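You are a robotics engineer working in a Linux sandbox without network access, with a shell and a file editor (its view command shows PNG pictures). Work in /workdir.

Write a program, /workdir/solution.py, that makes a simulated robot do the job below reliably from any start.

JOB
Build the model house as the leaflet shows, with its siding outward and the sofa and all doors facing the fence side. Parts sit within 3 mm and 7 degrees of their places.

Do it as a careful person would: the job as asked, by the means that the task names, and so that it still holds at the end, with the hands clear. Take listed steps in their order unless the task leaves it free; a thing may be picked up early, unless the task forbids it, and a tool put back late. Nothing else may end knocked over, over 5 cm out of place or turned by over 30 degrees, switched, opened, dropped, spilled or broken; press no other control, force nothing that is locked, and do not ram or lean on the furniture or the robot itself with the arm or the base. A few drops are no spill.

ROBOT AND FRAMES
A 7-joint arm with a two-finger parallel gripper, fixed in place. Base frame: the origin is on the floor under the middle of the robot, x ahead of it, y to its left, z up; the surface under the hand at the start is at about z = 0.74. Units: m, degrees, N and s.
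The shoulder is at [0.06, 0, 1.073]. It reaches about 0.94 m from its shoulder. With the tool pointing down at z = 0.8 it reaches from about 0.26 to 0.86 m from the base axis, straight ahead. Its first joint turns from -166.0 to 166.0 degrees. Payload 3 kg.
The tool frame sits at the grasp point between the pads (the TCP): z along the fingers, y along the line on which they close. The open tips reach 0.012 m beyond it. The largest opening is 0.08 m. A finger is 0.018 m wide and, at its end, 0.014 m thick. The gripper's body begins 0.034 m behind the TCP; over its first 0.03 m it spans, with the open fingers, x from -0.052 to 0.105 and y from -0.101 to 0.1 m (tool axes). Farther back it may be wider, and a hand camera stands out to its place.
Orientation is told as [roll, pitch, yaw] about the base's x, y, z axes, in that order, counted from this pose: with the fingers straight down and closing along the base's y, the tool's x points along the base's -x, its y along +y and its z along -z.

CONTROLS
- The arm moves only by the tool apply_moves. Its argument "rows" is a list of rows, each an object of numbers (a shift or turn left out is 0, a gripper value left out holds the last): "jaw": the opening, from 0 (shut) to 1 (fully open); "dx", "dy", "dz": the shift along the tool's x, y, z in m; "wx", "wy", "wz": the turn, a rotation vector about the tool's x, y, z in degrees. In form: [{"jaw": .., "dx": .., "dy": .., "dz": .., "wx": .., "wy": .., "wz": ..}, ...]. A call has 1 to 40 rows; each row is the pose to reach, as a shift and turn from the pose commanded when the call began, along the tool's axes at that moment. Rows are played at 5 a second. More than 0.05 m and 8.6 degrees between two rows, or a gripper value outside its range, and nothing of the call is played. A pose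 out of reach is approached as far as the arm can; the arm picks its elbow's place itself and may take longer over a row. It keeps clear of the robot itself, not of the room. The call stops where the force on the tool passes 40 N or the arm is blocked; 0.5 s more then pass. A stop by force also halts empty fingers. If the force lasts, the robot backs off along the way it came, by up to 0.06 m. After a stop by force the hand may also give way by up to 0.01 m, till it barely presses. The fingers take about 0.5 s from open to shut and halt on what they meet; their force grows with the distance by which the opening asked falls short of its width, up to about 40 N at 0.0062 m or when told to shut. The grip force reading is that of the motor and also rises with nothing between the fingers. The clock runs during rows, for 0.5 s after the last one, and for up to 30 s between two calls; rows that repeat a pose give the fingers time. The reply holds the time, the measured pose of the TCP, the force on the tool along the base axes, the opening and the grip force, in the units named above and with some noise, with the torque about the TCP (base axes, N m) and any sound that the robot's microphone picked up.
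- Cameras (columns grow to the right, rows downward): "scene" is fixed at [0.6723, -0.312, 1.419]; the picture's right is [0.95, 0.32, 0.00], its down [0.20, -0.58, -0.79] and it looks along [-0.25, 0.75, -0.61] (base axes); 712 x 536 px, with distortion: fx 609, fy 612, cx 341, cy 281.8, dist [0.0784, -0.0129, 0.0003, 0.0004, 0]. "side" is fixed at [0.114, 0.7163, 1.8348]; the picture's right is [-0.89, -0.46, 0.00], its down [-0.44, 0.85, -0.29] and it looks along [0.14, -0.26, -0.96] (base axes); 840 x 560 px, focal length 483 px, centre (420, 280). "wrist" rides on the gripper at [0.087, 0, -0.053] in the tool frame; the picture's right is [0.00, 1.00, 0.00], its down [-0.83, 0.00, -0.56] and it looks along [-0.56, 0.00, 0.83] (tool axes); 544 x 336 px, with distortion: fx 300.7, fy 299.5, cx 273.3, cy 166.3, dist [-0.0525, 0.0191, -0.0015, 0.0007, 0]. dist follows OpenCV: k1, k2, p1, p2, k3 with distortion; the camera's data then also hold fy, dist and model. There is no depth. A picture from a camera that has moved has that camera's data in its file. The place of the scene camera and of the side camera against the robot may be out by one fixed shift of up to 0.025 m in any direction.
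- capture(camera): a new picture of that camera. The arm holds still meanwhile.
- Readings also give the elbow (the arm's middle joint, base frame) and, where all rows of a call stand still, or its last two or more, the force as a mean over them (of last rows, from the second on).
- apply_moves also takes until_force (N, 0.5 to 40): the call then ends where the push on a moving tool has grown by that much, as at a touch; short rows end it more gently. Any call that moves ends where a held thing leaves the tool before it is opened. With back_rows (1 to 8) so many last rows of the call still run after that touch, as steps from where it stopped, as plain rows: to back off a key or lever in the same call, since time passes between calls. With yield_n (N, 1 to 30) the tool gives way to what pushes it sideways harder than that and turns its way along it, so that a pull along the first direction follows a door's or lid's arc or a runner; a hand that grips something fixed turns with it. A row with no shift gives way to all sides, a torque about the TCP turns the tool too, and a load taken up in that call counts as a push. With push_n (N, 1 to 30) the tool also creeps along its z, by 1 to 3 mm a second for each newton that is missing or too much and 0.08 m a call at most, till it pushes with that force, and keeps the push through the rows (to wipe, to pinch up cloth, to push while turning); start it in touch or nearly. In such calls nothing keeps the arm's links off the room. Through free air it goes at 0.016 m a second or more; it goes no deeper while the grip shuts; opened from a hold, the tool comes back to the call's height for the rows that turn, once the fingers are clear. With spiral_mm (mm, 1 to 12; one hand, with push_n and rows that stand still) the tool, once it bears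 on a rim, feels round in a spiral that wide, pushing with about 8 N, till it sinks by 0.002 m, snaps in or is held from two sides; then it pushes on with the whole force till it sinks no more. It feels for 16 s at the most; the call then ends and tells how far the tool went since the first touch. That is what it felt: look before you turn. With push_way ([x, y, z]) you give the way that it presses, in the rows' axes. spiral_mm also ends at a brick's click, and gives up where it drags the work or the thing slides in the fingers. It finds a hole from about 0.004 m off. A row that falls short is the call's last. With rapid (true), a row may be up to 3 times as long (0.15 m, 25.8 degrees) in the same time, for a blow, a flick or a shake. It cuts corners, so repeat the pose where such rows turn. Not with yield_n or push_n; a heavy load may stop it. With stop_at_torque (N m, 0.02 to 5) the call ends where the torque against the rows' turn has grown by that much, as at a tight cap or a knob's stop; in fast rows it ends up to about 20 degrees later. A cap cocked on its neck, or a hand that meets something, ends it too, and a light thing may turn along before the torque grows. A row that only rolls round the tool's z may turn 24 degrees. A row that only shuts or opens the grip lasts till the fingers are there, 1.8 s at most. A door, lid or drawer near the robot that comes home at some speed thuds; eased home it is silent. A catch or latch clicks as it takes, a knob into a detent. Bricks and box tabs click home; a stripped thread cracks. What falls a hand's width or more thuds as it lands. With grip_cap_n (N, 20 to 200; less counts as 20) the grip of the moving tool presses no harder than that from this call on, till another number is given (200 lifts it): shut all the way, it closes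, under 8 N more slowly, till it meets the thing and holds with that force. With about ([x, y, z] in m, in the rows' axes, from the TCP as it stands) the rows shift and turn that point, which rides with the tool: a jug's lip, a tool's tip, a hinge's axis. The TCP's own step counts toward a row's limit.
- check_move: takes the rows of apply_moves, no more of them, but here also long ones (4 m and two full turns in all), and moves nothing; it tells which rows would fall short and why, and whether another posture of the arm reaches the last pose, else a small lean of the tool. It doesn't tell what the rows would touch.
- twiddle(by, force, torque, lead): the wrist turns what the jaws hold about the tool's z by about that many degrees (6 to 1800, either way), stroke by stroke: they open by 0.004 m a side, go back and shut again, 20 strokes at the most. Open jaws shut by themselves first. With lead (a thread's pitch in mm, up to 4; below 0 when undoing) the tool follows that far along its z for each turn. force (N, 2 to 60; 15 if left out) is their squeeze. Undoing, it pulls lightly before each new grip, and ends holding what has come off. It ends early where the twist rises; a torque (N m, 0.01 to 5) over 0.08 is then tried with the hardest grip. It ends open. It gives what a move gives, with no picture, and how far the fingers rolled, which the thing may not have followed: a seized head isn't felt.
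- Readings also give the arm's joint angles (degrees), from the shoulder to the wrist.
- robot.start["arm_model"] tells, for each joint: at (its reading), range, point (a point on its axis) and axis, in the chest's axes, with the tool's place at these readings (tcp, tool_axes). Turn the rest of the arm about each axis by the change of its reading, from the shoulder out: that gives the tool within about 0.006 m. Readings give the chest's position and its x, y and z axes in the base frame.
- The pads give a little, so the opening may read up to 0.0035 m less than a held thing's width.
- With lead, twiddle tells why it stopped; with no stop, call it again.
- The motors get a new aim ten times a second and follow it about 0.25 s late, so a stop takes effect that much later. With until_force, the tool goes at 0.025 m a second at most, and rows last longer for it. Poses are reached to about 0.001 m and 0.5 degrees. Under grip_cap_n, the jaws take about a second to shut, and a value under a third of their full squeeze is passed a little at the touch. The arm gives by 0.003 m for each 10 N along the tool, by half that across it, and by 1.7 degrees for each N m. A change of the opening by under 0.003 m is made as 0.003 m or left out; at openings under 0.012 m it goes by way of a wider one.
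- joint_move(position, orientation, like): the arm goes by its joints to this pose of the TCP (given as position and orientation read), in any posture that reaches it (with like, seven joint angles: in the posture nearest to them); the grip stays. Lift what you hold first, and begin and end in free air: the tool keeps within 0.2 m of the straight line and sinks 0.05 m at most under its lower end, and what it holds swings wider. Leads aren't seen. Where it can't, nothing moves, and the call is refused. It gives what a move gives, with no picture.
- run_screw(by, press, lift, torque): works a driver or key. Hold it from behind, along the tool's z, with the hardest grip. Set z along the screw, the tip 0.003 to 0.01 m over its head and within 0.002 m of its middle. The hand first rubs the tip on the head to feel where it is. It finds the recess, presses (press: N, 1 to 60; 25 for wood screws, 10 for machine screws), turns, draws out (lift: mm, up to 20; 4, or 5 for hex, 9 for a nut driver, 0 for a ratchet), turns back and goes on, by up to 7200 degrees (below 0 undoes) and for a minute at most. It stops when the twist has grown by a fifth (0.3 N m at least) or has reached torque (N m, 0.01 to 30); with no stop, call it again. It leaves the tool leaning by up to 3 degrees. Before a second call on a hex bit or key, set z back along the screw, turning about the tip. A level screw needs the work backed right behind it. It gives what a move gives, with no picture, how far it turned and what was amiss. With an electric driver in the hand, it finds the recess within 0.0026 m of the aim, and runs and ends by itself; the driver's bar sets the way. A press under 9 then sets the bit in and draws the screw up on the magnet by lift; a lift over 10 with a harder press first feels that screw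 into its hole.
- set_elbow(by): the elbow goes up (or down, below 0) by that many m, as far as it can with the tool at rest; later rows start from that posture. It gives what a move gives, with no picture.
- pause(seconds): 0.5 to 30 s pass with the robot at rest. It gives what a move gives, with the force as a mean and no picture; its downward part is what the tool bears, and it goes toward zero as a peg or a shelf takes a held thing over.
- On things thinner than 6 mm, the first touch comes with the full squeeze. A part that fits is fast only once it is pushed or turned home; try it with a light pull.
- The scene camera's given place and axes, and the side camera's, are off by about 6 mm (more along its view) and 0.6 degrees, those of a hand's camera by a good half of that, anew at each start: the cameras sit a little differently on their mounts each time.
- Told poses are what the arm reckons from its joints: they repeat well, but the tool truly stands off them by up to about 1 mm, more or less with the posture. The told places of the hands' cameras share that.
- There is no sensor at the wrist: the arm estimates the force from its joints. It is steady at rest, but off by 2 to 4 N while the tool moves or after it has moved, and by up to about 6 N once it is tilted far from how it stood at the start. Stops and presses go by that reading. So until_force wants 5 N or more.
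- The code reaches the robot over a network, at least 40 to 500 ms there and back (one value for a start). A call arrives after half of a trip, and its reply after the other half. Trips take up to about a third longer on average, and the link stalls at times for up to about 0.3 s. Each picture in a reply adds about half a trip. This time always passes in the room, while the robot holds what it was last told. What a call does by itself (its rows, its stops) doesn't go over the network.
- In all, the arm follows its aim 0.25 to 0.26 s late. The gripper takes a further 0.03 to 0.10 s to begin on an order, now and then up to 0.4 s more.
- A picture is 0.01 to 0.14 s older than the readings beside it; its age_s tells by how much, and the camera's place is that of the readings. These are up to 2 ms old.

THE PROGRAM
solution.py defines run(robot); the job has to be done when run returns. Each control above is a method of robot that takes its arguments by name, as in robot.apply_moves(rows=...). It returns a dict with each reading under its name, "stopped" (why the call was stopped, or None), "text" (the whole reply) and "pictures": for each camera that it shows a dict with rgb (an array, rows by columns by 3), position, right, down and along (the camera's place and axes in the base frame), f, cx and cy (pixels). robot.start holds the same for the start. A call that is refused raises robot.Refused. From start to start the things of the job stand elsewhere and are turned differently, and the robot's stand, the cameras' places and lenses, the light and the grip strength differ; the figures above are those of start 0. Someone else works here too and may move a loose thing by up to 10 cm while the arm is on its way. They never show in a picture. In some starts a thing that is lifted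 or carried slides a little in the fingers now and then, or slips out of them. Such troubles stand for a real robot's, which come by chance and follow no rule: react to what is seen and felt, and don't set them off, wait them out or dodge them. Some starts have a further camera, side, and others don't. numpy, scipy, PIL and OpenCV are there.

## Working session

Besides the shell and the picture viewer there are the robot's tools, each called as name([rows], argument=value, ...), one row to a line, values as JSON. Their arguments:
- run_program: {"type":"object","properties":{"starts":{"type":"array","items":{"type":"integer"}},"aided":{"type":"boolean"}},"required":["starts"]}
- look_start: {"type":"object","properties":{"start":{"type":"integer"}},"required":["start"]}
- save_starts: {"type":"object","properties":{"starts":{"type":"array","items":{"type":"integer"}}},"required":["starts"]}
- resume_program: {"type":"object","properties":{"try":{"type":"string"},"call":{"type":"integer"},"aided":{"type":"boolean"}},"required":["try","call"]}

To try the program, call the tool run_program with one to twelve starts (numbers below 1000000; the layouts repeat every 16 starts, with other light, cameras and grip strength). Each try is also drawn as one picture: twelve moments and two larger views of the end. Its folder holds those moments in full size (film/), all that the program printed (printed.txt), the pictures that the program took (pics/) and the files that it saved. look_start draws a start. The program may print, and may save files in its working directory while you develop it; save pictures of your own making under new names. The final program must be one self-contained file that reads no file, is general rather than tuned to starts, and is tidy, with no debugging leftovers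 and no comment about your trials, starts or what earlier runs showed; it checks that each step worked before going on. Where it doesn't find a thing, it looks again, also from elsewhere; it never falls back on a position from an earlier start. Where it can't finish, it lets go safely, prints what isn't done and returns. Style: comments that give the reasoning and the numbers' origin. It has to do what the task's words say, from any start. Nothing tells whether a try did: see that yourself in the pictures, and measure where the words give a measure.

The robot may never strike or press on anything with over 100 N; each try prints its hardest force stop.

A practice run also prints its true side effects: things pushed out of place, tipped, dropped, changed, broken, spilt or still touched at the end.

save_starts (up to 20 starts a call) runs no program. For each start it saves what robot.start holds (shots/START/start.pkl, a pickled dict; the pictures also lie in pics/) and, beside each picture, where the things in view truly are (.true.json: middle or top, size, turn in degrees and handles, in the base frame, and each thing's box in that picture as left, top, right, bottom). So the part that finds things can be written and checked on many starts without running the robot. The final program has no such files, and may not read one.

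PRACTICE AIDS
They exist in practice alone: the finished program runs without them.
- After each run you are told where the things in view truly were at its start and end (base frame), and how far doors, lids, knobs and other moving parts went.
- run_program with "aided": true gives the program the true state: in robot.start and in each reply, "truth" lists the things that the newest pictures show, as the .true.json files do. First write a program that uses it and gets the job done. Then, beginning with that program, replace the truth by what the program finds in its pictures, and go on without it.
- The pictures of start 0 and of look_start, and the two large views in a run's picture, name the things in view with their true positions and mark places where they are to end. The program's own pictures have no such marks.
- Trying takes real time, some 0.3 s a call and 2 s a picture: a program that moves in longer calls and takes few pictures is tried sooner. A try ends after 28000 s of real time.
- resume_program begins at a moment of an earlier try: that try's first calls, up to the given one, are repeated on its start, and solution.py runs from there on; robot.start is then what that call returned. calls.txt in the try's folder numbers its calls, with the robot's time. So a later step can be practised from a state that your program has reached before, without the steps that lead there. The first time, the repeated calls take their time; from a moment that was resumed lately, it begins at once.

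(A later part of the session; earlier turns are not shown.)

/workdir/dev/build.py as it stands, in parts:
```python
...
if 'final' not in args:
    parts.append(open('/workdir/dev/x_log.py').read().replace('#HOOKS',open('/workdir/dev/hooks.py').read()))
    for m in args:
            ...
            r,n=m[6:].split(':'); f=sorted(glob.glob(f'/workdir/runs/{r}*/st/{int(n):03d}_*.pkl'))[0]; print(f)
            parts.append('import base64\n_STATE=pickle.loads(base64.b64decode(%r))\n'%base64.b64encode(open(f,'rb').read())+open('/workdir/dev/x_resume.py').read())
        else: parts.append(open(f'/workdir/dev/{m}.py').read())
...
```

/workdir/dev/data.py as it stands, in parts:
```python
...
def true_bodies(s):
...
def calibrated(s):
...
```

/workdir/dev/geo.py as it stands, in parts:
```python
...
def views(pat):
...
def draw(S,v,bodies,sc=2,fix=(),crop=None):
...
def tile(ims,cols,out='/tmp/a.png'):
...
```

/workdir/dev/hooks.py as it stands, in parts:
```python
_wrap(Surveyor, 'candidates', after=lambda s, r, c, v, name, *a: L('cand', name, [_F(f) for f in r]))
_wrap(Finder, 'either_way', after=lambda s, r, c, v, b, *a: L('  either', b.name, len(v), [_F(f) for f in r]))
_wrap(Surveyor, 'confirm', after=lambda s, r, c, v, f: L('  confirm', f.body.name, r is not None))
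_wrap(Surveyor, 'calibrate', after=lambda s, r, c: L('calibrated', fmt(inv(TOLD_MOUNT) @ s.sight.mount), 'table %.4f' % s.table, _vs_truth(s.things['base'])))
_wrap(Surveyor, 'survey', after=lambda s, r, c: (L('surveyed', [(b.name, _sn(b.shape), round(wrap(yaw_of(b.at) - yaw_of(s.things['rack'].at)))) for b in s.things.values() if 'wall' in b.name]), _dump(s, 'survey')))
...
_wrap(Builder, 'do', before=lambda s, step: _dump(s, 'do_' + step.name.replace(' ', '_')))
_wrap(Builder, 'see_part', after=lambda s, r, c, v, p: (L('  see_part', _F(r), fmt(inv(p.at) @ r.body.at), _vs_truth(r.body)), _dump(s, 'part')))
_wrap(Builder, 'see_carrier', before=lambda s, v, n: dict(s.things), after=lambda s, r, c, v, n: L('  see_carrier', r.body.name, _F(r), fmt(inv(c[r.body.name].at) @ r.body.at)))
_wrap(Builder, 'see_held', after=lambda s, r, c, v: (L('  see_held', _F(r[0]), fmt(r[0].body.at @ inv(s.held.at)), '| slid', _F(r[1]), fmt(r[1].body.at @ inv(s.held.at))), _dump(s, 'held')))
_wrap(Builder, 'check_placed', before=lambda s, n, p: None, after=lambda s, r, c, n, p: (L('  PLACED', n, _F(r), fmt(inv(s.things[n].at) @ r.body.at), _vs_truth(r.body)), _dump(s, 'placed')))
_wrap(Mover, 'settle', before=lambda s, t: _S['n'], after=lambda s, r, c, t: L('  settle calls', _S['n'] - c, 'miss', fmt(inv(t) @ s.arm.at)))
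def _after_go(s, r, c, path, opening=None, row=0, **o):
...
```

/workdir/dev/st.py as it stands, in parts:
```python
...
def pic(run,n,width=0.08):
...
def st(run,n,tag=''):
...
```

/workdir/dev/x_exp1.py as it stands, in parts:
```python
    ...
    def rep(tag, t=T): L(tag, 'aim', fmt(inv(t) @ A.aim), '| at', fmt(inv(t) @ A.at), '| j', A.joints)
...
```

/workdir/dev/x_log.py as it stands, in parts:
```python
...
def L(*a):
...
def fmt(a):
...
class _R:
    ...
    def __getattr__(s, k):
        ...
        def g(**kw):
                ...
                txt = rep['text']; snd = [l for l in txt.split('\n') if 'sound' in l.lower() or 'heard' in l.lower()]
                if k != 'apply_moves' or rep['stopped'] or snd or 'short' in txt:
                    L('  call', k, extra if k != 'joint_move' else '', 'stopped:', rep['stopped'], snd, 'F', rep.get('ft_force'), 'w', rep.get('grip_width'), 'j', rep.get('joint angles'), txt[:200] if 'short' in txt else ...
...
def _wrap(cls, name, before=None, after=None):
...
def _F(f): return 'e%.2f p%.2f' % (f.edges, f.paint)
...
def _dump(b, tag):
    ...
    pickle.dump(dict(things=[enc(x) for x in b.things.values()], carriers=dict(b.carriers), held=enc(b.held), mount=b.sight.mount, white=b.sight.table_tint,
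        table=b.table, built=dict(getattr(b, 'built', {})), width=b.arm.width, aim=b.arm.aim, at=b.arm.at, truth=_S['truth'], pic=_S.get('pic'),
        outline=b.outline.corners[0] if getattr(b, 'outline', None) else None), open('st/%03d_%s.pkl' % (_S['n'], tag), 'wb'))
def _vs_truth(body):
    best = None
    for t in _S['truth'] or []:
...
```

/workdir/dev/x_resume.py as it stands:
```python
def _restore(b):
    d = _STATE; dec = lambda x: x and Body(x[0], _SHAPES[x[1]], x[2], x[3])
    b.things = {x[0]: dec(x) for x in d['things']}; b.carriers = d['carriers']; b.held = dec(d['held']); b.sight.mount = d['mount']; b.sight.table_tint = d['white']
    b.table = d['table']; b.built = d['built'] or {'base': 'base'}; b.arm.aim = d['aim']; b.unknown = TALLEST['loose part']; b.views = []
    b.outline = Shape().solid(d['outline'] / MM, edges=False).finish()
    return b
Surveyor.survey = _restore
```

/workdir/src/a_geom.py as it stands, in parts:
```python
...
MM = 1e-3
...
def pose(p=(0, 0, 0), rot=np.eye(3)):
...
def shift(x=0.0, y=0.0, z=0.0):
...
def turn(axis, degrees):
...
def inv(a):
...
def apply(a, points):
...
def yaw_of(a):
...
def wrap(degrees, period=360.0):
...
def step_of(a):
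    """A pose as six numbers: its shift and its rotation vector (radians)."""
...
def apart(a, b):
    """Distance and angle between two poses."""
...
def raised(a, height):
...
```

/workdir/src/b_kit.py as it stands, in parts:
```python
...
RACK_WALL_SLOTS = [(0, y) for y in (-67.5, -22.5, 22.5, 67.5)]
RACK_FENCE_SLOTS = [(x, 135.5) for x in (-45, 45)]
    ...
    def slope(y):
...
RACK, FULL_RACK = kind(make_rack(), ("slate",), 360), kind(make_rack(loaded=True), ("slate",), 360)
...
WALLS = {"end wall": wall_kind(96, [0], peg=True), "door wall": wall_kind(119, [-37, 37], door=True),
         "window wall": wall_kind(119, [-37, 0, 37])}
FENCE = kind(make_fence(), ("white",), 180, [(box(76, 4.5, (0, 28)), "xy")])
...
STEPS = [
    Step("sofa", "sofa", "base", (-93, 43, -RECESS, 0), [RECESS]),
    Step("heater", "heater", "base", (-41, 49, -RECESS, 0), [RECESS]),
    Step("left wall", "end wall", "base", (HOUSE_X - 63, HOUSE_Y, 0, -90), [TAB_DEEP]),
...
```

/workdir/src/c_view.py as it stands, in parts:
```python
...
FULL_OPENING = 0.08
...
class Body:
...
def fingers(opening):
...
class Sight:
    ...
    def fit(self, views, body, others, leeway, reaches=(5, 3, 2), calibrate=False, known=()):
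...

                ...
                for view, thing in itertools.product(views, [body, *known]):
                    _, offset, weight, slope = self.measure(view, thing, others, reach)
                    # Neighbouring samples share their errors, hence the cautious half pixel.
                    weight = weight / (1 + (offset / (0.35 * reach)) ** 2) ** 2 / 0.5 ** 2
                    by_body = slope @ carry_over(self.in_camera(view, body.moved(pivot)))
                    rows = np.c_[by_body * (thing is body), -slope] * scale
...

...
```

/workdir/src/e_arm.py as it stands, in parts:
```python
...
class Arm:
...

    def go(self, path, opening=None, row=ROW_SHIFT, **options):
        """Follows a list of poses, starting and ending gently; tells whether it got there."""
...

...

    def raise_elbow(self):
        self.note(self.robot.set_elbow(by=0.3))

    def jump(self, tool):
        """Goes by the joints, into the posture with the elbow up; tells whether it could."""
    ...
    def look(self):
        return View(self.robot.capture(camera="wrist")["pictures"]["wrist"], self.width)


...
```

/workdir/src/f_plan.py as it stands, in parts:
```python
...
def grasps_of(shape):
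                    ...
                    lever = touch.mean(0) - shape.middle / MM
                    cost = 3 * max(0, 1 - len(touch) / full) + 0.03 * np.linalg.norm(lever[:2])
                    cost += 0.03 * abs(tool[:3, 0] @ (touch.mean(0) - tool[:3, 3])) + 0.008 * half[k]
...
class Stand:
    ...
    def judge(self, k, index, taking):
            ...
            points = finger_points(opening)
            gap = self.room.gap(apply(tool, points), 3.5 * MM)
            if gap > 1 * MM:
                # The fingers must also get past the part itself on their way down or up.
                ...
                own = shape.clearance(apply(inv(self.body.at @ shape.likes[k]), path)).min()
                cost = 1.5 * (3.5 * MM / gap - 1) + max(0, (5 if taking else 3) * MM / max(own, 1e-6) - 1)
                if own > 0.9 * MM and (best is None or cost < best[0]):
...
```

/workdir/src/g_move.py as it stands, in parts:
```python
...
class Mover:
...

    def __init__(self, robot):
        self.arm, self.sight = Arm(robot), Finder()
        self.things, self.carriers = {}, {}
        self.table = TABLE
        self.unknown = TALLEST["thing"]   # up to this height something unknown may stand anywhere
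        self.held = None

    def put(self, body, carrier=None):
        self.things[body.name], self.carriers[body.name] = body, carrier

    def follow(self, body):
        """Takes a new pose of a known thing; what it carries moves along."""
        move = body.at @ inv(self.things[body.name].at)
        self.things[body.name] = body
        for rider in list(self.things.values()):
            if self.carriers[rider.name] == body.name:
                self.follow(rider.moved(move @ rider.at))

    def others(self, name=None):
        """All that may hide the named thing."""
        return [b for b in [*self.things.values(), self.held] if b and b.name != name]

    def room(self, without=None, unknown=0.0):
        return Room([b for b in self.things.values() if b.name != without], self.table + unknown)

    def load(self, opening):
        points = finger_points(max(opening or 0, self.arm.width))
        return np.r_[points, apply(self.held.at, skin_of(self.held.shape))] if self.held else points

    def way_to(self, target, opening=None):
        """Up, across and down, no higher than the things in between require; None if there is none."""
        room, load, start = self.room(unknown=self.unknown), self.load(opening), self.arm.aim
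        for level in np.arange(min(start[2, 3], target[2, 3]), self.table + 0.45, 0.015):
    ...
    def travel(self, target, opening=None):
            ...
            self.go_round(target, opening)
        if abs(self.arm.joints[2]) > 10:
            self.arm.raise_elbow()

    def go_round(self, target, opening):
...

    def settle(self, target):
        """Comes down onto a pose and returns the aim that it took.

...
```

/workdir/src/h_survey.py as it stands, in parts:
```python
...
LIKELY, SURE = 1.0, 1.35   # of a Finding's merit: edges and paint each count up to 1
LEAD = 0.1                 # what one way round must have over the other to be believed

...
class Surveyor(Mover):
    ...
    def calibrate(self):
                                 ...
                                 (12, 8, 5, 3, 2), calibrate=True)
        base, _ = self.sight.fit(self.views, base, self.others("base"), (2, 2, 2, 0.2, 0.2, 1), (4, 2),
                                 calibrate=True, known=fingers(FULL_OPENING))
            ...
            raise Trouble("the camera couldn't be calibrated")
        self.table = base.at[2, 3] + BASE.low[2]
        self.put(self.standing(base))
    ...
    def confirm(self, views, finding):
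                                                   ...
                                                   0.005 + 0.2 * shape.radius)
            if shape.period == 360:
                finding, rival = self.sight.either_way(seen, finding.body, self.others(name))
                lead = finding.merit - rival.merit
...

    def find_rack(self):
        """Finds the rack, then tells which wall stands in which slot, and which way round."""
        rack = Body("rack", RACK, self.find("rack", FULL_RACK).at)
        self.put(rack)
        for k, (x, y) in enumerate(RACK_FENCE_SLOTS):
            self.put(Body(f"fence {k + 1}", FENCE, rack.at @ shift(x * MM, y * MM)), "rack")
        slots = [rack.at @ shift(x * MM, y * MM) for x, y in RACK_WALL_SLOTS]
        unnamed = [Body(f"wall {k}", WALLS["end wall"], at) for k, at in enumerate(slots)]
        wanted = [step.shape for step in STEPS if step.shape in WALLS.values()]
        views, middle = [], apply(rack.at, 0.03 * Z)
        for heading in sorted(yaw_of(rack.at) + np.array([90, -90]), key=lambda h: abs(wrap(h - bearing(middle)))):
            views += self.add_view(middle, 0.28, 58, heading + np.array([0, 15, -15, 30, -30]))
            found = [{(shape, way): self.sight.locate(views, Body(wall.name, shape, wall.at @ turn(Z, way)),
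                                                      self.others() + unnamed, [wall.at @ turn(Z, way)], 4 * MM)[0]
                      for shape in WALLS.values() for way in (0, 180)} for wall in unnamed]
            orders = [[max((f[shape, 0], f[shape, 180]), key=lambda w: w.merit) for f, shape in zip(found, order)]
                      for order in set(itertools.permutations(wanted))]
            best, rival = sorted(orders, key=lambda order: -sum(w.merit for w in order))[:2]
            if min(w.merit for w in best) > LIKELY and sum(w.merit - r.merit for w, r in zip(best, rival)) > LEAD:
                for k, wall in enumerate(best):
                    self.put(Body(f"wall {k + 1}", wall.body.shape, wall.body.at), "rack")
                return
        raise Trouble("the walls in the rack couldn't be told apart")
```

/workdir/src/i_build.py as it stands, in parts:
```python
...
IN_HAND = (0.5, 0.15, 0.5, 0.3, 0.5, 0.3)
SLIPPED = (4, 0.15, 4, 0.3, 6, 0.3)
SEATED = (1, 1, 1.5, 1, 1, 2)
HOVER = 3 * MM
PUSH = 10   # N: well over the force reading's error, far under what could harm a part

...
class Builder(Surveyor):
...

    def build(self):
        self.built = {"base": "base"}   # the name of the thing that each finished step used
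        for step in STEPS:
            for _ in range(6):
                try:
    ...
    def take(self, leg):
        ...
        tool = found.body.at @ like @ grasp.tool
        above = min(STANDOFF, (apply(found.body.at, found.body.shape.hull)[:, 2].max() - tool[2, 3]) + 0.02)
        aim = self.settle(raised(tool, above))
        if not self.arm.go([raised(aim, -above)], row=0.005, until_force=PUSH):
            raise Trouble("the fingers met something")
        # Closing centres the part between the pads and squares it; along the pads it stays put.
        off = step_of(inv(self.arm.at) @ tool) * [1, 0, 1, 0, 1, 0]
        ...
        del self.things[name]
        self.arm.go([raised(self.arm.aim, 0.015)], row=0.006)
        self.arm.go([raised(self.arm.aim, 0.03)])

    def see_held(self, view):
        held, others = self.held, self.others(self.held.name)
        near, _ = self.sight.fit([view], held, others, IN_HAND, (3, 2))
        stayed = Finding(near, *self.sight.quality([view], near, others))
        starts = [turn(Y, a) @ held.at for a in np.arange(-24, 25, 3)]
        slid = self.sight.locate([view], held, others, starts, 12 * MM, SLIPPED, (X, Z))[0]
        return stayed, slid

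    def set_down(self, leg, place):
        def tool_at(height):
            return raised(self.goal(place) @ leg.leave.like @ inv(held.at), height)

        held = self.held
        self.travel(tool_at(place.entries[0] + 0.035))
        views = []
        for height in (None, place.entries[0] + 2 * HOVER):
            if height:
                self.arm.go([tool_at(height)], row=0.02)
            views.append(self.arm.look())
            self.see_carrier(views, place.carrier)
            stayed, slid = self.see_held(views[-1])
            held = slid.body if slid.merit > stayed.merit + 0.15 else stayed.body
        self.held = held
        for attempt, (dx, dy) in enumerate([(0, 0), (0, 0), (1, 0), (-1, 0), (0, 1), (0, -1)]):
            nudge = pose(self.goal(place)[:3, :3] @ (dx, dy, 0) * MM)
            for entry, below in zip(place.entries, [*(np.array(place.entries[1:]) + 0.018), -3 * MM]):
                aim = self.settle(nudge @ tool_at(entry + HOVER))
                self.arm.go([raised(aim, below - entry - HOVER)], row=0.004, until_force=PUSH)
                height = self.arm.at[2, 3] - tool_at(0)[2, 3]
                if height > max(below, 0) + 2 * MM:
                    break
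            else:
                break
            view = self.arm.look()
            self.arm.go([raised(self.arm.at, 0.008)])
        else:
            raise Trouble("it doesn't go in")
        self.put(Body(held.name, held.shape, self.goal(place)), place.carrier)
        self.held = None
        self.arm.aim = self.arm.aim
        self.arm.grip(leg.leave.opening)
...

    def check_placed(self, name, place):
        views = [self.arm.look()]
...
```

View /tmp/a.png

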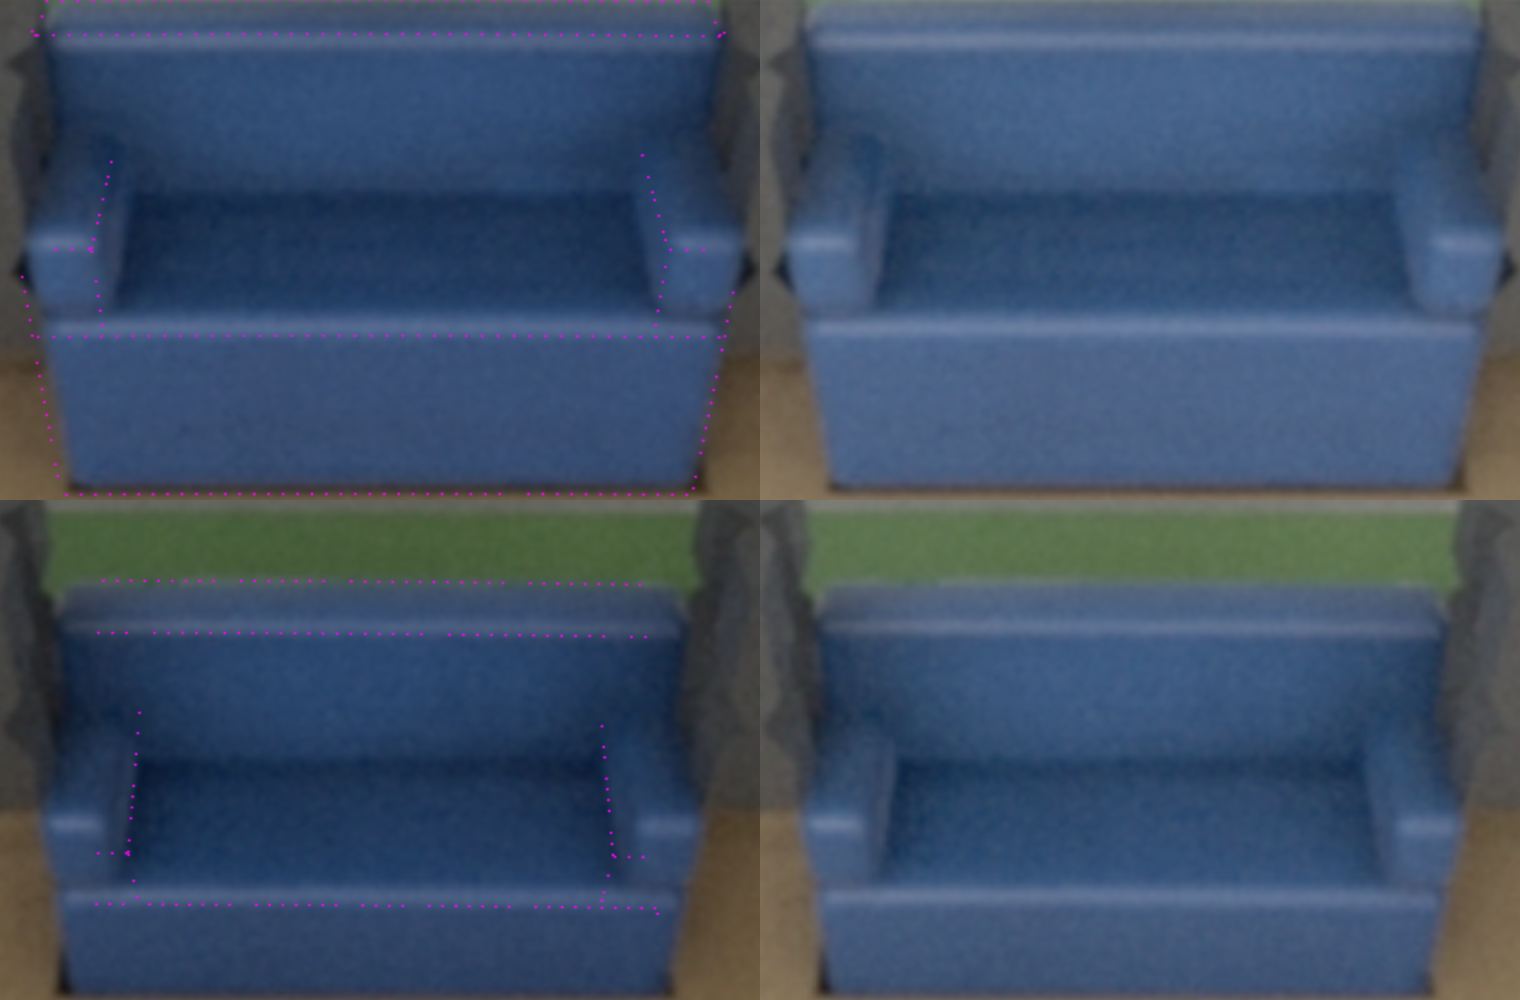

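```bash
cd /workdir && cat > /tmp/w.py <<'E'
exec(open('/workdir/dev/st.py').read())
import re,ast
R={}
for l in open('runs/009_start4/calls.log'):
    n=int(l.split()[0]); a=re.findall(r'\[[^\]]*\]',l); R[n]=[ast.literal_eval(x) for x in a[:2]]
for n in [int(l.split()[0]) for l in open('runs/009_start4/calls.txt') if 'capture' in l][::2]:
    v=pic('009',n); p,o=R[n-1]; at=pose(p,Rotation.from_euler("xyz",o,degrees=True).as_matrix())@DOWN
    print(n,fmt(inv(at)@v.tool),'world',np.round((v.tool-at)[:3,3]*1000,2))
print(open(glob.glob('runs/009_start4/pics/083_wrist.json')[0]).read())
E
python /tmp/w.py
```

```text
2 [-0.94, 1.12, -0.23, -0.03, -0.05, -0.08] world [-1.03  1.06  0.1 ]
7 [-0.18, 1.23, -0.18, 0.03, 0.09, -0.15] world [-0.72  1.02  0.1 ]
11 [-0.38, 1.09, 0.18, 0.02, -0.0, -0.11] world [-0.6   0.95 -0.31]
17 [-0.52, 1.14, 0.35, 0.03, 0.01, -0.08] world [-0.6   1.02 -0.52]
23 [-0.52, 1.31, 0.13, 0.03, 0.04, -0.14] world [-0.6   1.27 -0.18]
27 [-0.18, -1.01, -0.09, 0.04, -0.06, -0.01] world [-0.64  0.8   0.04]
31 [0.98, 0.22, 0.28, 0.08, 0.02, -0.05] world [-0.82  0.57 -0.28]
37 [-0.92, 1.2, 0.18, -0.1, -0.03, -0.07] world [-1.25  0.87 -0.09]
42 [-0.19, 1.31, 0.45, -0.07, 0.08, -0.13] world [-0.76  1.09 -0.43]
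48 [-1.11, 0.8, 0.07, -0.09, -0.03, -0.08] world [-1.04  0.88  0.04]
64 [0.23, 1.32, 0.14, 0.03, 0.07, -0.09] world [-1.11  0.75 -0.15]
76 [-0.28, 1.3, 0.24, -0.0, 0.03, -0.06] world [-0.74  1.11 -0.24]
98 [-0.25, 1.2, 0.31, 0.01, 0.04, -0.12] world [-0.69  1.02 -0.31]
120 [-0.14, 1.4, 0.24, -0.02, 0.03, -0.16] world [-0.91  1.08 -0.23]
{"position": [0.2698, 0.5207, 0.8409], "right": [-0.7164, 0.6977, -0.0001], "down": [0.576, 0.5915, 0.5643], "along": [0.3938, 0.4041, -0.8256], "f": 300.7, "cx": 273.3, "cy": 166.3, "fy": 299.5, "dist": [-0.0525, 0.0191, -0.0015, 0.0007, 0], "model": "radial", "age_s": 0.069}
```

```bash
cd /workdir && cat > /tmp/w.py <<'E'
exec(open('/workdir/dev/st.py').read())
for s in map(int,sys.argv[1:]):
    D=pickle.load(open(f'runs/008_start{s}/views.pkl','rb')); tb=true_bodies(s)[0]; V,S0,B,white=calibrated(s)
    off=np.array([(v.tool-d[2])[:3,3]*1000 for v,d in zip(V,D)]); out='%d off %s sd %s'%(s,off.mean(0).round(1),off.std(0).round(1))
    for mode in ('pic','read','mix'):
        for v,d in zip(V,D): v.tool=v.tool0 if mode=='pic' else d[2] if mode=='read' else pose(d[2][:3,3],v.tool0[:3,:3])
        S=Finder(); S.take_white(V[8:]); oth=B[1:]
        b,_=S.fit(V,B[0],oth,(10,10,10,.3,.3,3),(12,8,5,3,2),calibrate=True); z0=b.at[2,3]
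        b,_=S.fit(V,b,oth,(2,2,2,.2,.2,1),(4,2),calibrate=True,known=fingers(0.08))
        M=[S.measure(v,b,oth,2) for v in V]; o=np.concatenate([m[1] for m in M]); w=np.concatenate([m[2] for m in M])
        out+=' | %s rms %.2f err %s z0 %.1f'%(mode,np.sqrt((w*o*o).sum()/w.sum()),((b.at-tb.at)[:3,3]*1000).round(1),(z0-0.76)*1000)
    print(out)
E
(python /tmp/w.py 0 1 2 3 4 5 > /tmp/o1 2>&1 & python /tmp/w.py 6 7 8 9 10 11 >/tmp/o2 2>&1; wait); cat /tmp/o1 /tmp/o2
```

```text
0 off [-0.6 -0.2  0.2] sd [0.3 0.2 0.1] | pic rms 0.40 err [-0.7 -0.3  0. ] z0 0.6 | read rms 0.41 err [ 0.3 -0.2  1.1] z0 0.9 | mix rms 0.40 err [-0.1  0.1  1.3] z0 1.4
1 off [ 0.5 -0.5  0.1] sd [0.2 0.2 0.2] | pic rms 0.39 err [ 0.1  0.  -0.1] z0 -0.4 | read rms 0.51 err [-0.6  0.1 -0.2] z0 -0.2 | mix rms 0.39 err [-0.4  0.7 -0.2] z0 -0.1
2 off [-0.3  1.  -0.1] sd [0.3 0.3 0.2] | pic rms 0.38 err [ 1.3  0.4 -0.8] z0 -1.4 | read rms 0.41 err [ 1.6 -0.5 -0.4] z0 -0.2 | mix rms 0.43 err [ 1.5 -0.5 -0.6] z0 -0.8
3 off [-0.6  1.1 -0.1] sd [0.3 0.2 0.2] | pic rms 0.38 err [-1.2  1.1 -0.7] z0 -1.2 | read rms 0.40 err [-0.2 -0.5 -0.4] z0 0.6 | mix rms 0.38 err [-0.5  0.  -0.5] z0 0.3
4 off [-1.   1.  -0.2] sd [0.2 0.2 0.2] | pic rms 0.40 err [-0.6  1.1 -0.8] z0 0.2 | read rms 0.38 err [ 0.6  0.5 -0.7] z0 0.0 | mix rms 0.36 err [-0.1  0.2 -0.1] z0 0.1
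5 off [0.2 0.7 0.1] sd [0.3 0.3 0.2] | pic rms 0.36 err [ 0.4  1.  -0.7] z0 -0.9 | read rms 0.39 err [ 0.5  0.2 -0.4] z0 0.9 | mix rms 0.36 err [ 0.4  0.2 -1. ] z0 -1.5
6 off [ 0.9  0.4 -0. ] sd [0.4 0.3 0.4] | pic rms 0.32 err [ 1.7 -0.7 -0.9] z0 -0.2 | read rms 0.48 err [ 1.  -0.7 -0.7] z0 -0.1 | mix rms 0.36 err [ 1.1 -0.9 -0.7] z0 0.4
7 off [ 1.  -0.3  0. ] sd [0.3 0.3 0.2] | pic rms 0.36 err [ 0.5  0.4 -0.4] z0 -0.2 | read rms 0.43 err [-0.7  0.4 -0.3] z0 -0.5 | mix rms 0.39 err [-0.4  0.8 -0.4] z0 -0.5
8 off [-1.  -0.5 -0.2] sd [0.3 0.3 0.1] | pic rms 0.35 err [-1.5 -1.2 -0.8] z0 -1.5 | read rms 0.38 err [ 0.  -0.4 -0.3] z0 -0.8 | mix rms 0.36 err [-0.4 -0.8 -0.5] z0 -0.8
9 off [-0.5  0.6 -0.1] sd [0.3 0.2 0.3] | pic rms 0.41 err [-0.4  0.5 -0.6] z0 -1.2 | read rms 0.45 err [ 0.1 -0.1 -0.2] z0 0.8 | mix rms 0.43 err [ 0.2 -0.  -0.5] z0 0.5
10 off [-0.8 -0.2  0.1] sd [0.2 0.3 0.3] | pic rms 0.32 err [-0.4  0.6 -0.3] z0 -0.5 | read rms 0.36 err [ 0.6  0.6 -0.2] z0 -1.1 | mix rms 0.34 err [ 0.4  0.7 -0.5] z0 -1.1
11 off [ 0.9 -0.7  0.1] sd [0.3 0.2 0.3] | pic rms 0.32 err [ 0.4 -1.5 -0.6] z0 -0.7 | read rms 0.37 err [-0.8 -0.6 -1. ] z0 -1.2 | mix rms 0.31 err [-0.3 -0.9 -0.9] z0 -0.6
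```

```bash
cd /workdir && cat > /tmp/w.py <<'E'
exec(open('/workdir/dev/st.py').read())
S0,v,T,h,d=st('009',48); V=[pic('009',n) for n in [int(l.split()[0]) for l in open('runs/009_start4/calls.txt') if 'capture' in l][:13]]
print('old',fmt(inv(TOLD_MOUNT)@calibrated(4)[1].mount))
for oth in ([T['leaflet']],[b for b in T.values() if b.name!='base']):
    S=Finder(); S.table_tint=S0.table_tint
    b,sp=S.fit(V,T['base'],oth,(10,10,10,.3,.3,3),(12,8,5,3,2),calibrate=True); print(fmt(inv(TOLD_MOUNT)@S.mount),b.at[2,3].round(4),fmt(S.standing if 0 else b.at)[3:],sp)
    m0=S.mount.copy()
    for R in ((4,2),(10,6,4,2)):
        S.mount=m0.copy(); b2,_=S.fit(V,b,oth,(2,2,2,.2,.2,1),R,calibrate=True,known=fingers(0.08)); print('  ',R,fmt(inv(TOLD_MOUNT)@S.mount),b2.at[2,3].round(4),[round(S.quality(V,f,[])[0],2) for f in fingers(0.08)],S.quality(V,b2,oth))
ims=[draw(S,x,[b2]+fingers(0.08),1) for x in V]; tile([i for i in ims[:13]][1:],3)
E
python /tmp/w.py
```

```text
old [1.93, -2.26, -1.67, -0.21, -0.02, 0.15]
[2.49, -0.91, -4.06, -0.21, -0.07, -0.0] 0.762 [0.1, 0.04, -44.23] [0.015 0.014 0.109 0.015 0.015 0.008]
   (4, 2) [1.72, -0.72, -4.17, -0.19, 0.04, 0.01] 0.7621 [np.float64(0.36), np.float64(0.41)] (np.float64(0.8888917259959446), np.float32(0.94805294))
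   (10, 6, 4, 2) [1.75, -2.57, -1.7, -0.3, 0.03, 0.02] 0.7595 [np.float64(0.89), np.float64(0.89)] (np.float64(0.876798546618075), np.float32(0.9485006))
[2.49, -0.91, -4.06, -0.21, -0.07, -0.0] 0.762 [0.1, 0.04, -44.23] [0.015 0.014 0.109 0.015 0.015 0.008]
   (4, 2) [1.72, -0.72, -4.17, -0.19, 0.04, 0.01] 0.7621 [np.float64(0.36), np.float64(0.41)] (np.float64(0.8888917259959446), np.float32(0.94805294))
   (10, 6, 4, 2) [1.75, -2.57, -1.7, -0.3, 0.03, 0.02] 0.7595 [np.float64(0.89), np.float64(0.89)] (np.float64(0.876798546618075), np.float32(0.9485006))
```

```bash
cd /workdir && python - <<'E'
def sub(p,a,b,n=1):
    s=open(p).read(); assert a in s,(p,a); open(p,'w').write(s.replace(a,b))
def cut(p,a,b,new):
    s=open(p).read(); i=s.index(a); j=s.index(b,i) if b else len(s); open(p,'w').write(s[:i]+new+s[j:])
sub('src/c_view.py','''                    _, offset, weight, slope = self.measure(view, thing, others, reach)
                    # Neighbouring samples share their errors, hence the cautious half pixel.
                    weight = weight / (1 + (offset / (0.35 * reach)) ** 2) ** 2 / 0.5 ** 2
''','''                    index, offset, weight, slope = self.measure(view, thing, others, reach)
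                    weight = weight / (1 + (offset / (0.35 * reach)) ** 2) ** 2 / 0.4 ** 2
                    # The samples of one edge share its error, which is larger on a rounded edge.
                    shared = (0.1 * MM + 0.25 * thing.shape.bevel[index]) * np.linalg.norm(slope[:, :3], axis=1)
                    line = thing.shape.line_of[index]
                    weight = weight / (1 + (shared ** 2 + 0.1 ** 2) * np.bincount(line, weight)[line])
''')
p='src/e_arm.py'
cut(p,'    def __init__(self, robot):','    def go(self','''    def __init__(self, robot):
        self.robot, self.skew = robot, np.eye(4)
        self.note(robot.start)
        self.aim = self.at

    def note(self, reply):
        rot = Rotation.from_euler("xyz", reply["orientation"], degrees=True).as_matrix()
        self.at = self.skew @ pose(reply["position"], rot) @ DOWN
        self.width, self.joints = reply["grip_width"], np.array(reply["joint angles"])
        self.force, self.stopped = np.array(reply["ft_force"]), reply["stopped"]

    def play(self, poses, opening=None, **options):
        """One call. After a stop the arm's aim is the place on the way that the tool got to."""
        steps = [step_of(inv(self.aim) @ p) for p in poses]
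        rows = [dict(zip(("dx", "dy", "dz", "wx", "wy", "wz"), map(float, np.r_[s[:3], np.degrees(s[3:])])))
                for s in steps]
        for row in rows if opening is not None else ():
            row["jaw"] = float(np.clip(opening / FULL_OPENING, 0, 1))
        self.note(self.robot.apply_moves(rows=rows, **options))
        there = not self.stopped and apart(self.at, poses[-1])[0] < 5 * MM
        if self.stopped and "row's line" in self.stopped:
            line = [between(a, b, share) for a, b in zip([self.aim, *poses], poses) for share in np.linspace(0, 1, 21)]
            self.aim = min(line, key=lambda p: np.linalg.norm((p - self.at)[:3, 3]))
        else:
            self.aim = poses[-1] if there else self.at
        return there

    def trim(self):
        """After a short move in free air the reading tells a little about where the aim really is."""
        self.aim = between(self.aim, self.at, 0.3)

''')
cut(p,'    def raise_elbow','    def jump','''    def feel_down(self, push, width):
        """Presses straight down and feels round in a spiral for the way in."""
        self.play([self.aim] * 3, push_n=push, spiral_mm=width / MM, push_way=(-self.aim[2, :3]).tolist())
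        self.aim = self.at

''')
sub(p,'''        return View(self.robot.capture(camera="wrist")["pictures"]["wrist"], self.width)
''','''        """A picture. Its told place and the readings differ by a nearly steady shift of about 1 mm;
        the readings are brought into the pictures' frame."""
        view = View(self.robot.capture(camera="wrist")["pictures"]["wrist"], self.width)
        change = pose(0.4 * (view.tool - self.at)[:3, 3])
        self.skew, self.at, self.aim = change @ self.skew, change @ self.at, change @ self.aim
        return view
''')
p='src/f_plan.py'
sub(p,'3.5 * MM)\n','2.5 * MM)\n'); sub(p,'1.5 * (3.5 * MM / gap - 1)','2 * (2.5 * MM / gap - 1)'); sub(p,'cost = 3 * max(0, 1 - len(touch) / full)','cost = 4 * max(0, 1 - len(touch) / full)')
p='src/g_move.py'
sub(p,'''        if abs(self.arm.joints[2]) > 10:
            self.arm.raise_elbow()
''','')
cut(p,'\n    def settle',None,'')
p='src/h_survey.py'
sub(p,'LEAD = 0.1  ','LEAD = 0.06 ')
cut(p,'        base, _ = self.sight.fit(self.views, base, self.others("base"), (2, 2, 2','        self.table = base','''        # The base leaves the camera's height open by a few mm; the fingers in the pictures settle it.
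        rough, known = self.sight.mount, fingers(FULL_OPENING)
        for nearer in (0, 2.5 * MM, -2.5 * MM):
            self.sight.mount = shift(z=nearer) @ rough
            base, _ = self.sight.fit(self.views, base, self.others("base"), (3, 3, 3, 0.2, 0.2, 1), (10, 6, 4, 2),
                                     calibrate=True, known=known)
            if min(self.sight.quality(self.views, body, self.others(body.name))[0] for body in [base, *known]) > 0.6:
                break
        else:
            raise Trouble("the camera couldn't be calibrated")
''')
sub(p,'''            if shape.period == 360:
                finding, rival''','''            if shape.period == 360 and shape is not FULL_RACK:
                finding, rival''')
cut(p,'    def find_rack',None,'''    def find_rack(self):
        """Finds the rack and its end with the fences, then which wall stands where and which way round."""
        self.put(Body("rack", FULL_RACK, self.find("rack", FULL_RACK).at))
        rack, views = self.things["rack"].at, []
        middle = apply(rack, 0.03 * Z)
        for heading in sorted(yaw_of(rack) + np.array([90, -90]), key=lambda h: abs(wrap(h - bearing(middle)))):
            views += self.add_view(middle, 0.28, 58, heading + np.array([0, 15, -15, 30, -30]))
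            rack = max((self.fences_on(views, rack @ turn(Z, way)) for way in (0, 180)),
                       key=lambda found: sum(f.merit for f in found))
            self.put(rack[0].body)
            contents = rack[1:] + self.walls_on(views, rack[0].body.at)
            rack = rack[0].body.at
            if len(contents) == 6 and min(f.merit for f in contents) > LIKELY:
                for finding in contents:
                    self.put(finding.body, "rack")
                return
        raise Trouble("the parts in the rack couldn't be told apart")

    def fences_on(self, views, at):
        """Findings of a rack about this pose and of the two fences in it."""
        views = views + self.sight.best_views(self.views, at[:3, 3], 2)
        rack = self.sight.locate(views, Body("rack", FULL_RACK, at), self.others("rack"), [at], 10 * MM)[0]
        slots = [rack.body.at @ shift(x * MM, y * MM) for x, y in RACK_FENCE_SLOTS]
        fences = [self.sight.locate(views, Body(f"fence {k + 1}", FENCE, slot), [rack.body], [slot], 4 * MM)[0]
                  for k, slot in enumerate(slots)]
        return [Finding(Body("rack", RACK, rack.body.at), rack.edges, rack.paint), *fences]

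    def walls_on(self, views, at):
        """Findings of the four walls in the rack, or none if two orders fit about as well."""
        unnamed = [Body(f"wall {k + 1}", WALLS["end wall"], at @ shift(x * MM, y * MM))
                   for k, (x, y) in enumerate(RACK_WALL_SLOTS)]
        found = [{shape: self.sight.either_way(views, Body(wall.name, shape, wall.at), self.others() + unnamed)[0]
                  for shape in WALLS.values()} for wall in unnamed]
        wanted = [step.shape for step in STEPS if step.shape in WALLS.values()]
        orders = [[slot[shape] for slot, shape in zip(found, order)] for order in set(itertools.permutations(wanted))]
        best, rival = sorted(orders, key=lambda order: -sum(w.merit for w in order))[:2]
        return best if sum(w.merit - r.merit for w, r in zip(best, rival)) > LEAD else []
''')
p='src/i_build.py'
cut(p,'        above = min(STANDOFF','            raise Trouble("the fingers met','''        if not self.arm.go([raised(tool, 0.75 * STANDOFF), tool], row=0.005, until_force=PUSH):
''')
sub(p,'''        # Closing centres''','''        self.arm.trim()
        # Closing centres''')
sub(p,'''        self.arm.go([raised(self.arm.aim, 0.015)], row=0.006)
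        self.arm.go([raised(self.arm.aim, 0.03)])
''','''        self.lift(0.045)

    def lift(self, height):
        """Straight up, slowly at first."""
        self.arm.play([raised(self.arm.aim, h) for h in (0.003, 0.008, 0.015, (0.015 + height) / 2, height)])
        self.arm.trim()
''')
cut(p,'    def see_held','    def check_placed','''    def see_held(self, view):
        """Takes note if the held part has slid along the pads."""
        held, others = self.held, self.others(self.held.name)
        near, _ = self.sight.fit([view], held, others, IN_HAND, (4, 2))
        stayed = Finding(near, *self.sight.quality([view], near, others))
        starts = [turn(Y, a) @ held.at for a in np.arange(-12, 13, 3)]
        slid = self.sight.locate([view], held, others, starts, 14 * MM, SLIPPED, (X, Z))[0]
        moved = np.linalg.norm(apply(slid.body.at, held.shape.hull) - apply(held.at, held.shape.hull), axis=1).max()
        if moved > 2 * MM and slid.merit > stayed.merit + 0.1:
            self.held = slid.body
        return stayed, slid

    def set_down(self, leg, place):
        def tool_at(height):
            return raised(self.goal(place) @ leg.leave.like @ inv(self.held.at), height)

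        def miss():
            foot = inv(self.held.at)
            return (self.arm.at @ self.held.at - self.goal(place))[:3, 3]

        def look():
            view = self.arm.look()
            self.see_carrier([view], place.carrier)
            self.see_held(view)

        entry = place.entries[0]
        self.travel(tool_at(entry + 0.035))
        look()
        self.arm.go([tool_at(entry + 0.015)], row=0.012)
        self.arm.trim()
        way = [tool_at(entry + 0.008), tool_at(-3 * MM)]
        for attempt in range(5):
            if way:
                self.arm.go(way, row=0.004, until_force=PUSH)
            else:
                self.arm.feel_down(PUSH, 4 * MM)
            if miss()[2] < SEAT:
                break
            look()
            if miss()[2] < SEAT:
                break
            height = miss()[2] + HOVER
            again = np.linalg.norm(miss()[:2]) > 0.8 * MM and attempt == 0 or not way
            way = again and [raised(self.arm.aim, HOVER), tool_at(height), tool_at(-3 * MM)]
        else:
            raise Trouble("it doesn't go in")
        name = self.held.name
        self.put(Body(name, self.held.shape, self.goal(place)), place.carrier)
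        self.held = None
        self.arm.grip(leg.leave.opening)
        self.lift(STANDOFF)
        self.check_placed(name, place)

''')
sub(p,"            foot = inv(self.held.at)\n","")
sub(p,"HOVER = 3 * MM\n","HOVER, SEAT = 3 * MM, 2 * MM\n")
sub(p,"SLIPPED = (4, 0.15, 4, 0.3, 6, 0.3)","SLIPPED = (2, 0.15, 2, 0.3, 2, 0.3)")
p='dev/hooks.py'
s=open(p).read().split('\n'); s=[l for l in s if "'settle'" not in l and "'either_way'" not in l and "'see_held'" not in l]
s+=["_wrap(Builder, 'see_held', before=lambda s, v: s.held, after=lambda s, r, c, v: (L('  see_held', _F(r[0]), fmt(r[0].body.at @ inv(c.at)), '| slid', _F(r[1]), fmt(r[1].body.at @ inv(c.at)), 'SLID' if s.held is not c else '', _vs_truth(s.held.moved(s.arm.at @ s.held.at), s)), _dump(s, 'held')))",
"_wrap(Arm, 'feel_down', before=lambda s, *a: s.at, after=lambda s, r, c, *a: L('  SPIRAL', np.round((s.at - c)[:3, 3] * 1000, 1), fmt(inv(c) @ s.at)))",
"_wrap(Surveyor, 'fences_on', after=lambda s, r, c, *a: L('  fences_on', [_F(f) for f in r]))",
"_wrap(Surveyor, 'walls_on', after=lambda s, r, c, *a: L('  walls_on', [_F(f) for f in r]))"]
s='\n'.join(s).replace("_vs_truth(r.body)","_vs_truth(r.body, s)").replace("_vs_truth(s.things['base'])","_vs_truth(s.things['base'], s)")
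open(p,'w').write(s)
sub('dev/x_log.py','def _vs_truth(body):\n','def _vs_truth(body, b):\n    body = body.moved(inv(b.arm.skew) @ body.at)\n')
sub('dev/x_log.py',"width=b.arm.width,","width=b.arm.width, skew=b.arm.skew,")
sub('dev/x_log.py',"if k != 'apply_moves' or rep['stopped'] or snd","if k != 'apply_moves' or (rep['stopped'] and 'as much as was asked' not in rep['stopped']) or snd")
sub('dev/x_resume.py',"b.arm.aim = d['aim'];","b.arm.aim = d['aim']; b.arm.skew = d['skew']; b.arm.at = d['skew'] @ b.arm.at;")
sub('src/i_build.py','''        self.built = {"base": "base"}   # the name of the thing that each finished step used
        for step in STEPS:
''','''        for step in [step for step in STEPS if step.name not in self.built]:
''')
sub('src/i_build.py','''    def build(self):
''','''    def __init__(self, robot):
        super().__init__(robot)
        self.built = {"base": "base"}   # the name of the thing that each finished step used

    def build(self):
''')
E
python dev/build.py && python -c "import solution"
```

```text
(no output)
```

run_program(starts=[4,10], aided=true)

```text
start 4: the program ran to its end; ended at 106 s after 50 calls; force stops 0; side effects: none; picture: runs/011_start4/film.png
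truly, at the start (base frame, m): garden base middle [0.369, 0.486, 0.75], turned -44.0 degrees; end wall middle [0.055, 0.634, 0.789], turned -27.0 degrees; end wall middle [0.075, 0.674, 0.789], turned -27.0 degrees; window wall middle [0.096, 0.714, 0.785], turned -27.0 degrees; door wall middle [0.034, 0.594, 0.785], turned -27.0 degrees; fence panel middle [0.087, 0.795, 0.768], turned -27.0 degrees; fence panel middle [0.167, 0.754, 0.768], turned -27.0 degrees; model sofa middle [0.112, 0.46, 0.753], turned -50.0 degrees; model water heater middle [0.422, 0.088, 0.763], turned -48.0 degrees; attic floor middle [0.608, 0.306, 0.753], turned -34.0 degrees; house roof middle [0.496, 0.221, 0.768], turned -46.0 degrees; chimney middle [0.384, 0.273, 0.761], turned 85.0 degrees; model garage middle [0.612, 0.035, 0.762], turned -11.0 degrees; garage roof middle [0.386, 0.188, 0.748], turned 47.0 degrees; model pool middle [0.276, 0.328, 0.75], turned -35.0 degrees; model doghouse middle [0.591, 0.14, 0.755], turned -119.0 degrees
truly, at the end (base frame, m): garden base middle [0.369, 0.486, 0.75], turned -44.0 degrees; end wall middle [0.055, 0.634, 0.789], turned -27.0 degrees; end wall middle [0.075, 0.674, 0.789], turned -27.0 degrees; window wall middle [0.096, 0.714, 0.785], turned -27.0 degrees; door wall middle [0.034, 0.594, 0.785], turned -27.0 degrees; fence panel middle [0.087, 0.795, 0.768], turned -27.0 degrees; fence panel middle [0.167, 0.754, 0.768], turned -27.0 degrees; model sofa middle [0.049, 0.492, 0.753], turned -51.0 degrees; model water heater middle [0.422, 0.088, 0.763], turned -48.0 degrees; attic floor middle [0.608, 0.306, 0.753], turned -34.0 degrees; house roof middle [0.496, 0.221, 0.768], turned -46.0 degrees; chimney middle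 [0.384, 0.273, 0.761], turned 85.0 degrees; model garage middle [0.612, 0.035, 0.762], turned -11.0 degrees; garage roof middle [0.386, 0.188, 0.748], turned 47.0 degrees; model pool middle [0.276, 0.328, 0.75], turned -35.0 degrees; model doghouse middle [0.591, 0.14, 0.755], turned -119.0 degrees
sofa: it isn't where it was
sofa: it isn't where it was
sofa: it isn't where it was
sofa: it isn't where it was
sofa: it isn't where it was
sofa: it isn't where it was
Not finished: the sofa couldn't be built in.

start 10: the program ran to its end; ended at 5 s after 4 calls; force stops 0; side effects: none; picture: runs/011_start10/film.png
truly, at the start (base frame, m): garden base middle [0.487, 0.083, 0.75], turned -77.0 degrees; end wall middle [0.422, 0.399, 0.789], turned -76.0 degrees; end wall middle [0.466, 0.41, 0.789], turned -76.0 degrees; window wall middle [0.51, 0.422, 0.785], turned -76.0 degrees; door wall middle [0.379, 0.388, 0.785], turned -76.0 degrees; fence panel middle [0.564, 0.482, 0.768], turned -76.0 degrees; fence panel middle [0.587, 0.395, 0.768], turned -76.0 degrees; model sofa middle [0.269, 0.438, 0.753], turned 121.0 degrees; model water heater middle [0.28, 0.045, 0.763], turned 54.0 degrees; attic floor middle [0.597, -0.217, 0.753], turned -71.0 degrees; house roof middle [0.405, -0.204, 0.768], turned -94.0 degrees; chimney middle [0.499, -0.209, 0.761], turned -120.0 degrees; model garage middle [0.631, -0.353, 0.762], turned 102.0 degrees; garage roof middle [0.296, -0.351, 0.748], turned 163.0 degrees; model pool middle [0.295, -0.221, 0.75], turned 105.0 degrees; model doghouse middle [0.465, -0.335, 0.755], turned 141.0 degrees
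truly, at the end (base frame, m): garden base middle [0.487, 0.083, 0.75], turned -77.0 degrees; end wall middle [0.422, 0.399, 0.789], turned -76.0 degrees; end wall middle [0.466, 0.41, 0.789], turned -76.0 degrees; window wall middle [0.51, 0.422, 0.785], turned -76.0 degrees; door wall middle [0.379, 0.388, 0.785], turned -76.0 degrees; fence panel middle [0.564, 0.482, 0.768], turned -76.0 degrees; fence panel middle [0.587, 0.395, 0.768], turned -76.0 degrees; model sofa middle [0.269, 0.438, 0.753], turned 121.0 degrees; model water heater middle [0.28, 0.045, 0.763], turned 54.0 degrees; attic floor middle [0.597, -0.217, 0.753], turned -71.0 degrees; house roof middle [0.405, -0.204, 0.768], turned -94.0 degrees; chimney middle [0.499, -0.209, 0.761], turned -120.0 degrees; model garage middle [0.631, -0.353, 0.762], turned 102.0 degrees; garage roof middle [0.296, -0.351, 0.748], turned 163.0 degrees; model pool middle [0.295, -0.221, 0.75], turned 105.0 degrees; model doghouse middle [0.465, -0.335, 0.755], turned 141.0 degrees
base], starts, 0.15,
            ~~~~~~~~~~~~~~~~~^^^^^^^^^^^^^^^^^^^^^^^^^^^^^^^^^^^^^^^^^^^^^^^^^^^^^^^^^^^^^^^^^^^^^^^^^^
                              (5, 5, 5, 1, 1, 3))[0]
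                              ^^^^^^^^^^^^^^^^^^^
  File "solution.py", line 848, in locate
    out.append(Finding(fitted, *self.quality(views, fitted, others)))
                                ~~~~~~~~~~~~^^^^^^^^^^^^^^^^^^^^^^^
  File "solution.py", line 708, in quality
    edges = np.concatenate([weight * np.exp(-offset ** 2 / 2) for _, offset, weight, _ in found])
ValueError: need at least one array to concatenate
```

```bash
cd /workdir; ls -l --time-style=full-iso runs/011_start*/log.txt; sed 's/^\[\([0-9]*\) [0-9]*s cpu[0-9]*\]/\1/' runs/011_start4/log.txt | grep -v "cand\|confirm" | cut -c1-200; tail -1 runs/011_start4/log.txt
```

```text
-rw-r--r-- 1 agent agent 1160 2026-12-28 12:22:53.983168384 +0000 runs/011_start10/log.txt
-rw-r--r-- 1 agent agent 2527 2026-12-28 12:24:49.391163201 +0000 runs/011_start4/log.txt
26 calibrated 1.8 -2.5 -1.7 -0.2 0.0 0.0 table 0.7393 vs truth [ 0.   0.3 -0.5] yaw -0.2 tilt 0
28   fences_on ['e0.64 p0.81', 'e0.70 p0.81', 'e0.66 p0.86']
28   fences_on ['e0.63 p0.81', 'e0.01 p0.85', 'e0.00 p0.83']
28   walls_on ['e0.89 p0.82', 'e0.78 p0.79', 'e0.87 p0.83', 'e0.89 p0.80']
32 surveyed [('wall 1', 'door wall', -1), ('wall 2', 'end wall', -1), ('wall 3', 'end wall', -1), ('wall 4', 'window wall', 0)]
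32 TAKE sofa c1.4 w44 at [ 0.  0. 19.] lean 0/0 j7 44/19
34   see_part e0.05 p0.02 -12.9 0.3 0.0 -0.0 -0.0 -1.1 vs truth [ 53.4 -20.5  -0.6] yaw 0.2 tilt 1
35 TAKE sofa c1.4 w44 at [ 0.  0. 19.] lean 0/0 j7 44/19
37   see_part e0.00 p0.02 -0.6 -9.8 0.0 -0.0 0.0 4.0 vs truth [ 55.7 -37.5  -0.6] yaw 5.2 tilt 0
38 TAKE sofa c1.4 w44 at [ 0.  0. 19.] lean 0/0 j7 44/19
40   see_part e0.00 p0.02 0.6 9.8 -0.0 -0.0 0.0 4.0 vs truth [ 71.4 -25.8  -0.6] yaw 5.2 tilt 0
41 TAKE sofa c1.4 w44 at [ 0.  0. 19.] lean 0/0 j7 44/19
43   see_part e0.00 p0.02 -10.9 -0.9 -0.0 0.0 -0.0 -4.0 vs truth [ 55.8 -23.9  -0.7] yaw -2.8 tilt 0
44 TAKE sofa c1.4 w44 at [ 0.  0. 19.] lean 0/0 j7 44/19
46   see_part e0.00 p0.02 -12.5 0.4 0.0 0.0 -0.0 -4.9 vs truth [ 55.7 -21.8  -0.6] yaw -3.7 tilt 0
47 TAKE sofa c1.4 w44 at [ 0.  0. 19.] lean 0/0 j7 44/19
49   see_part e0.00 p0.02 -9.8 0.6 -0.0 0.0 0.0 0.0 vs truth [ 57.5 -23.8  -0.6] yaw 1.2 tilt 0
50 END
[50 106s cpu39] END
```

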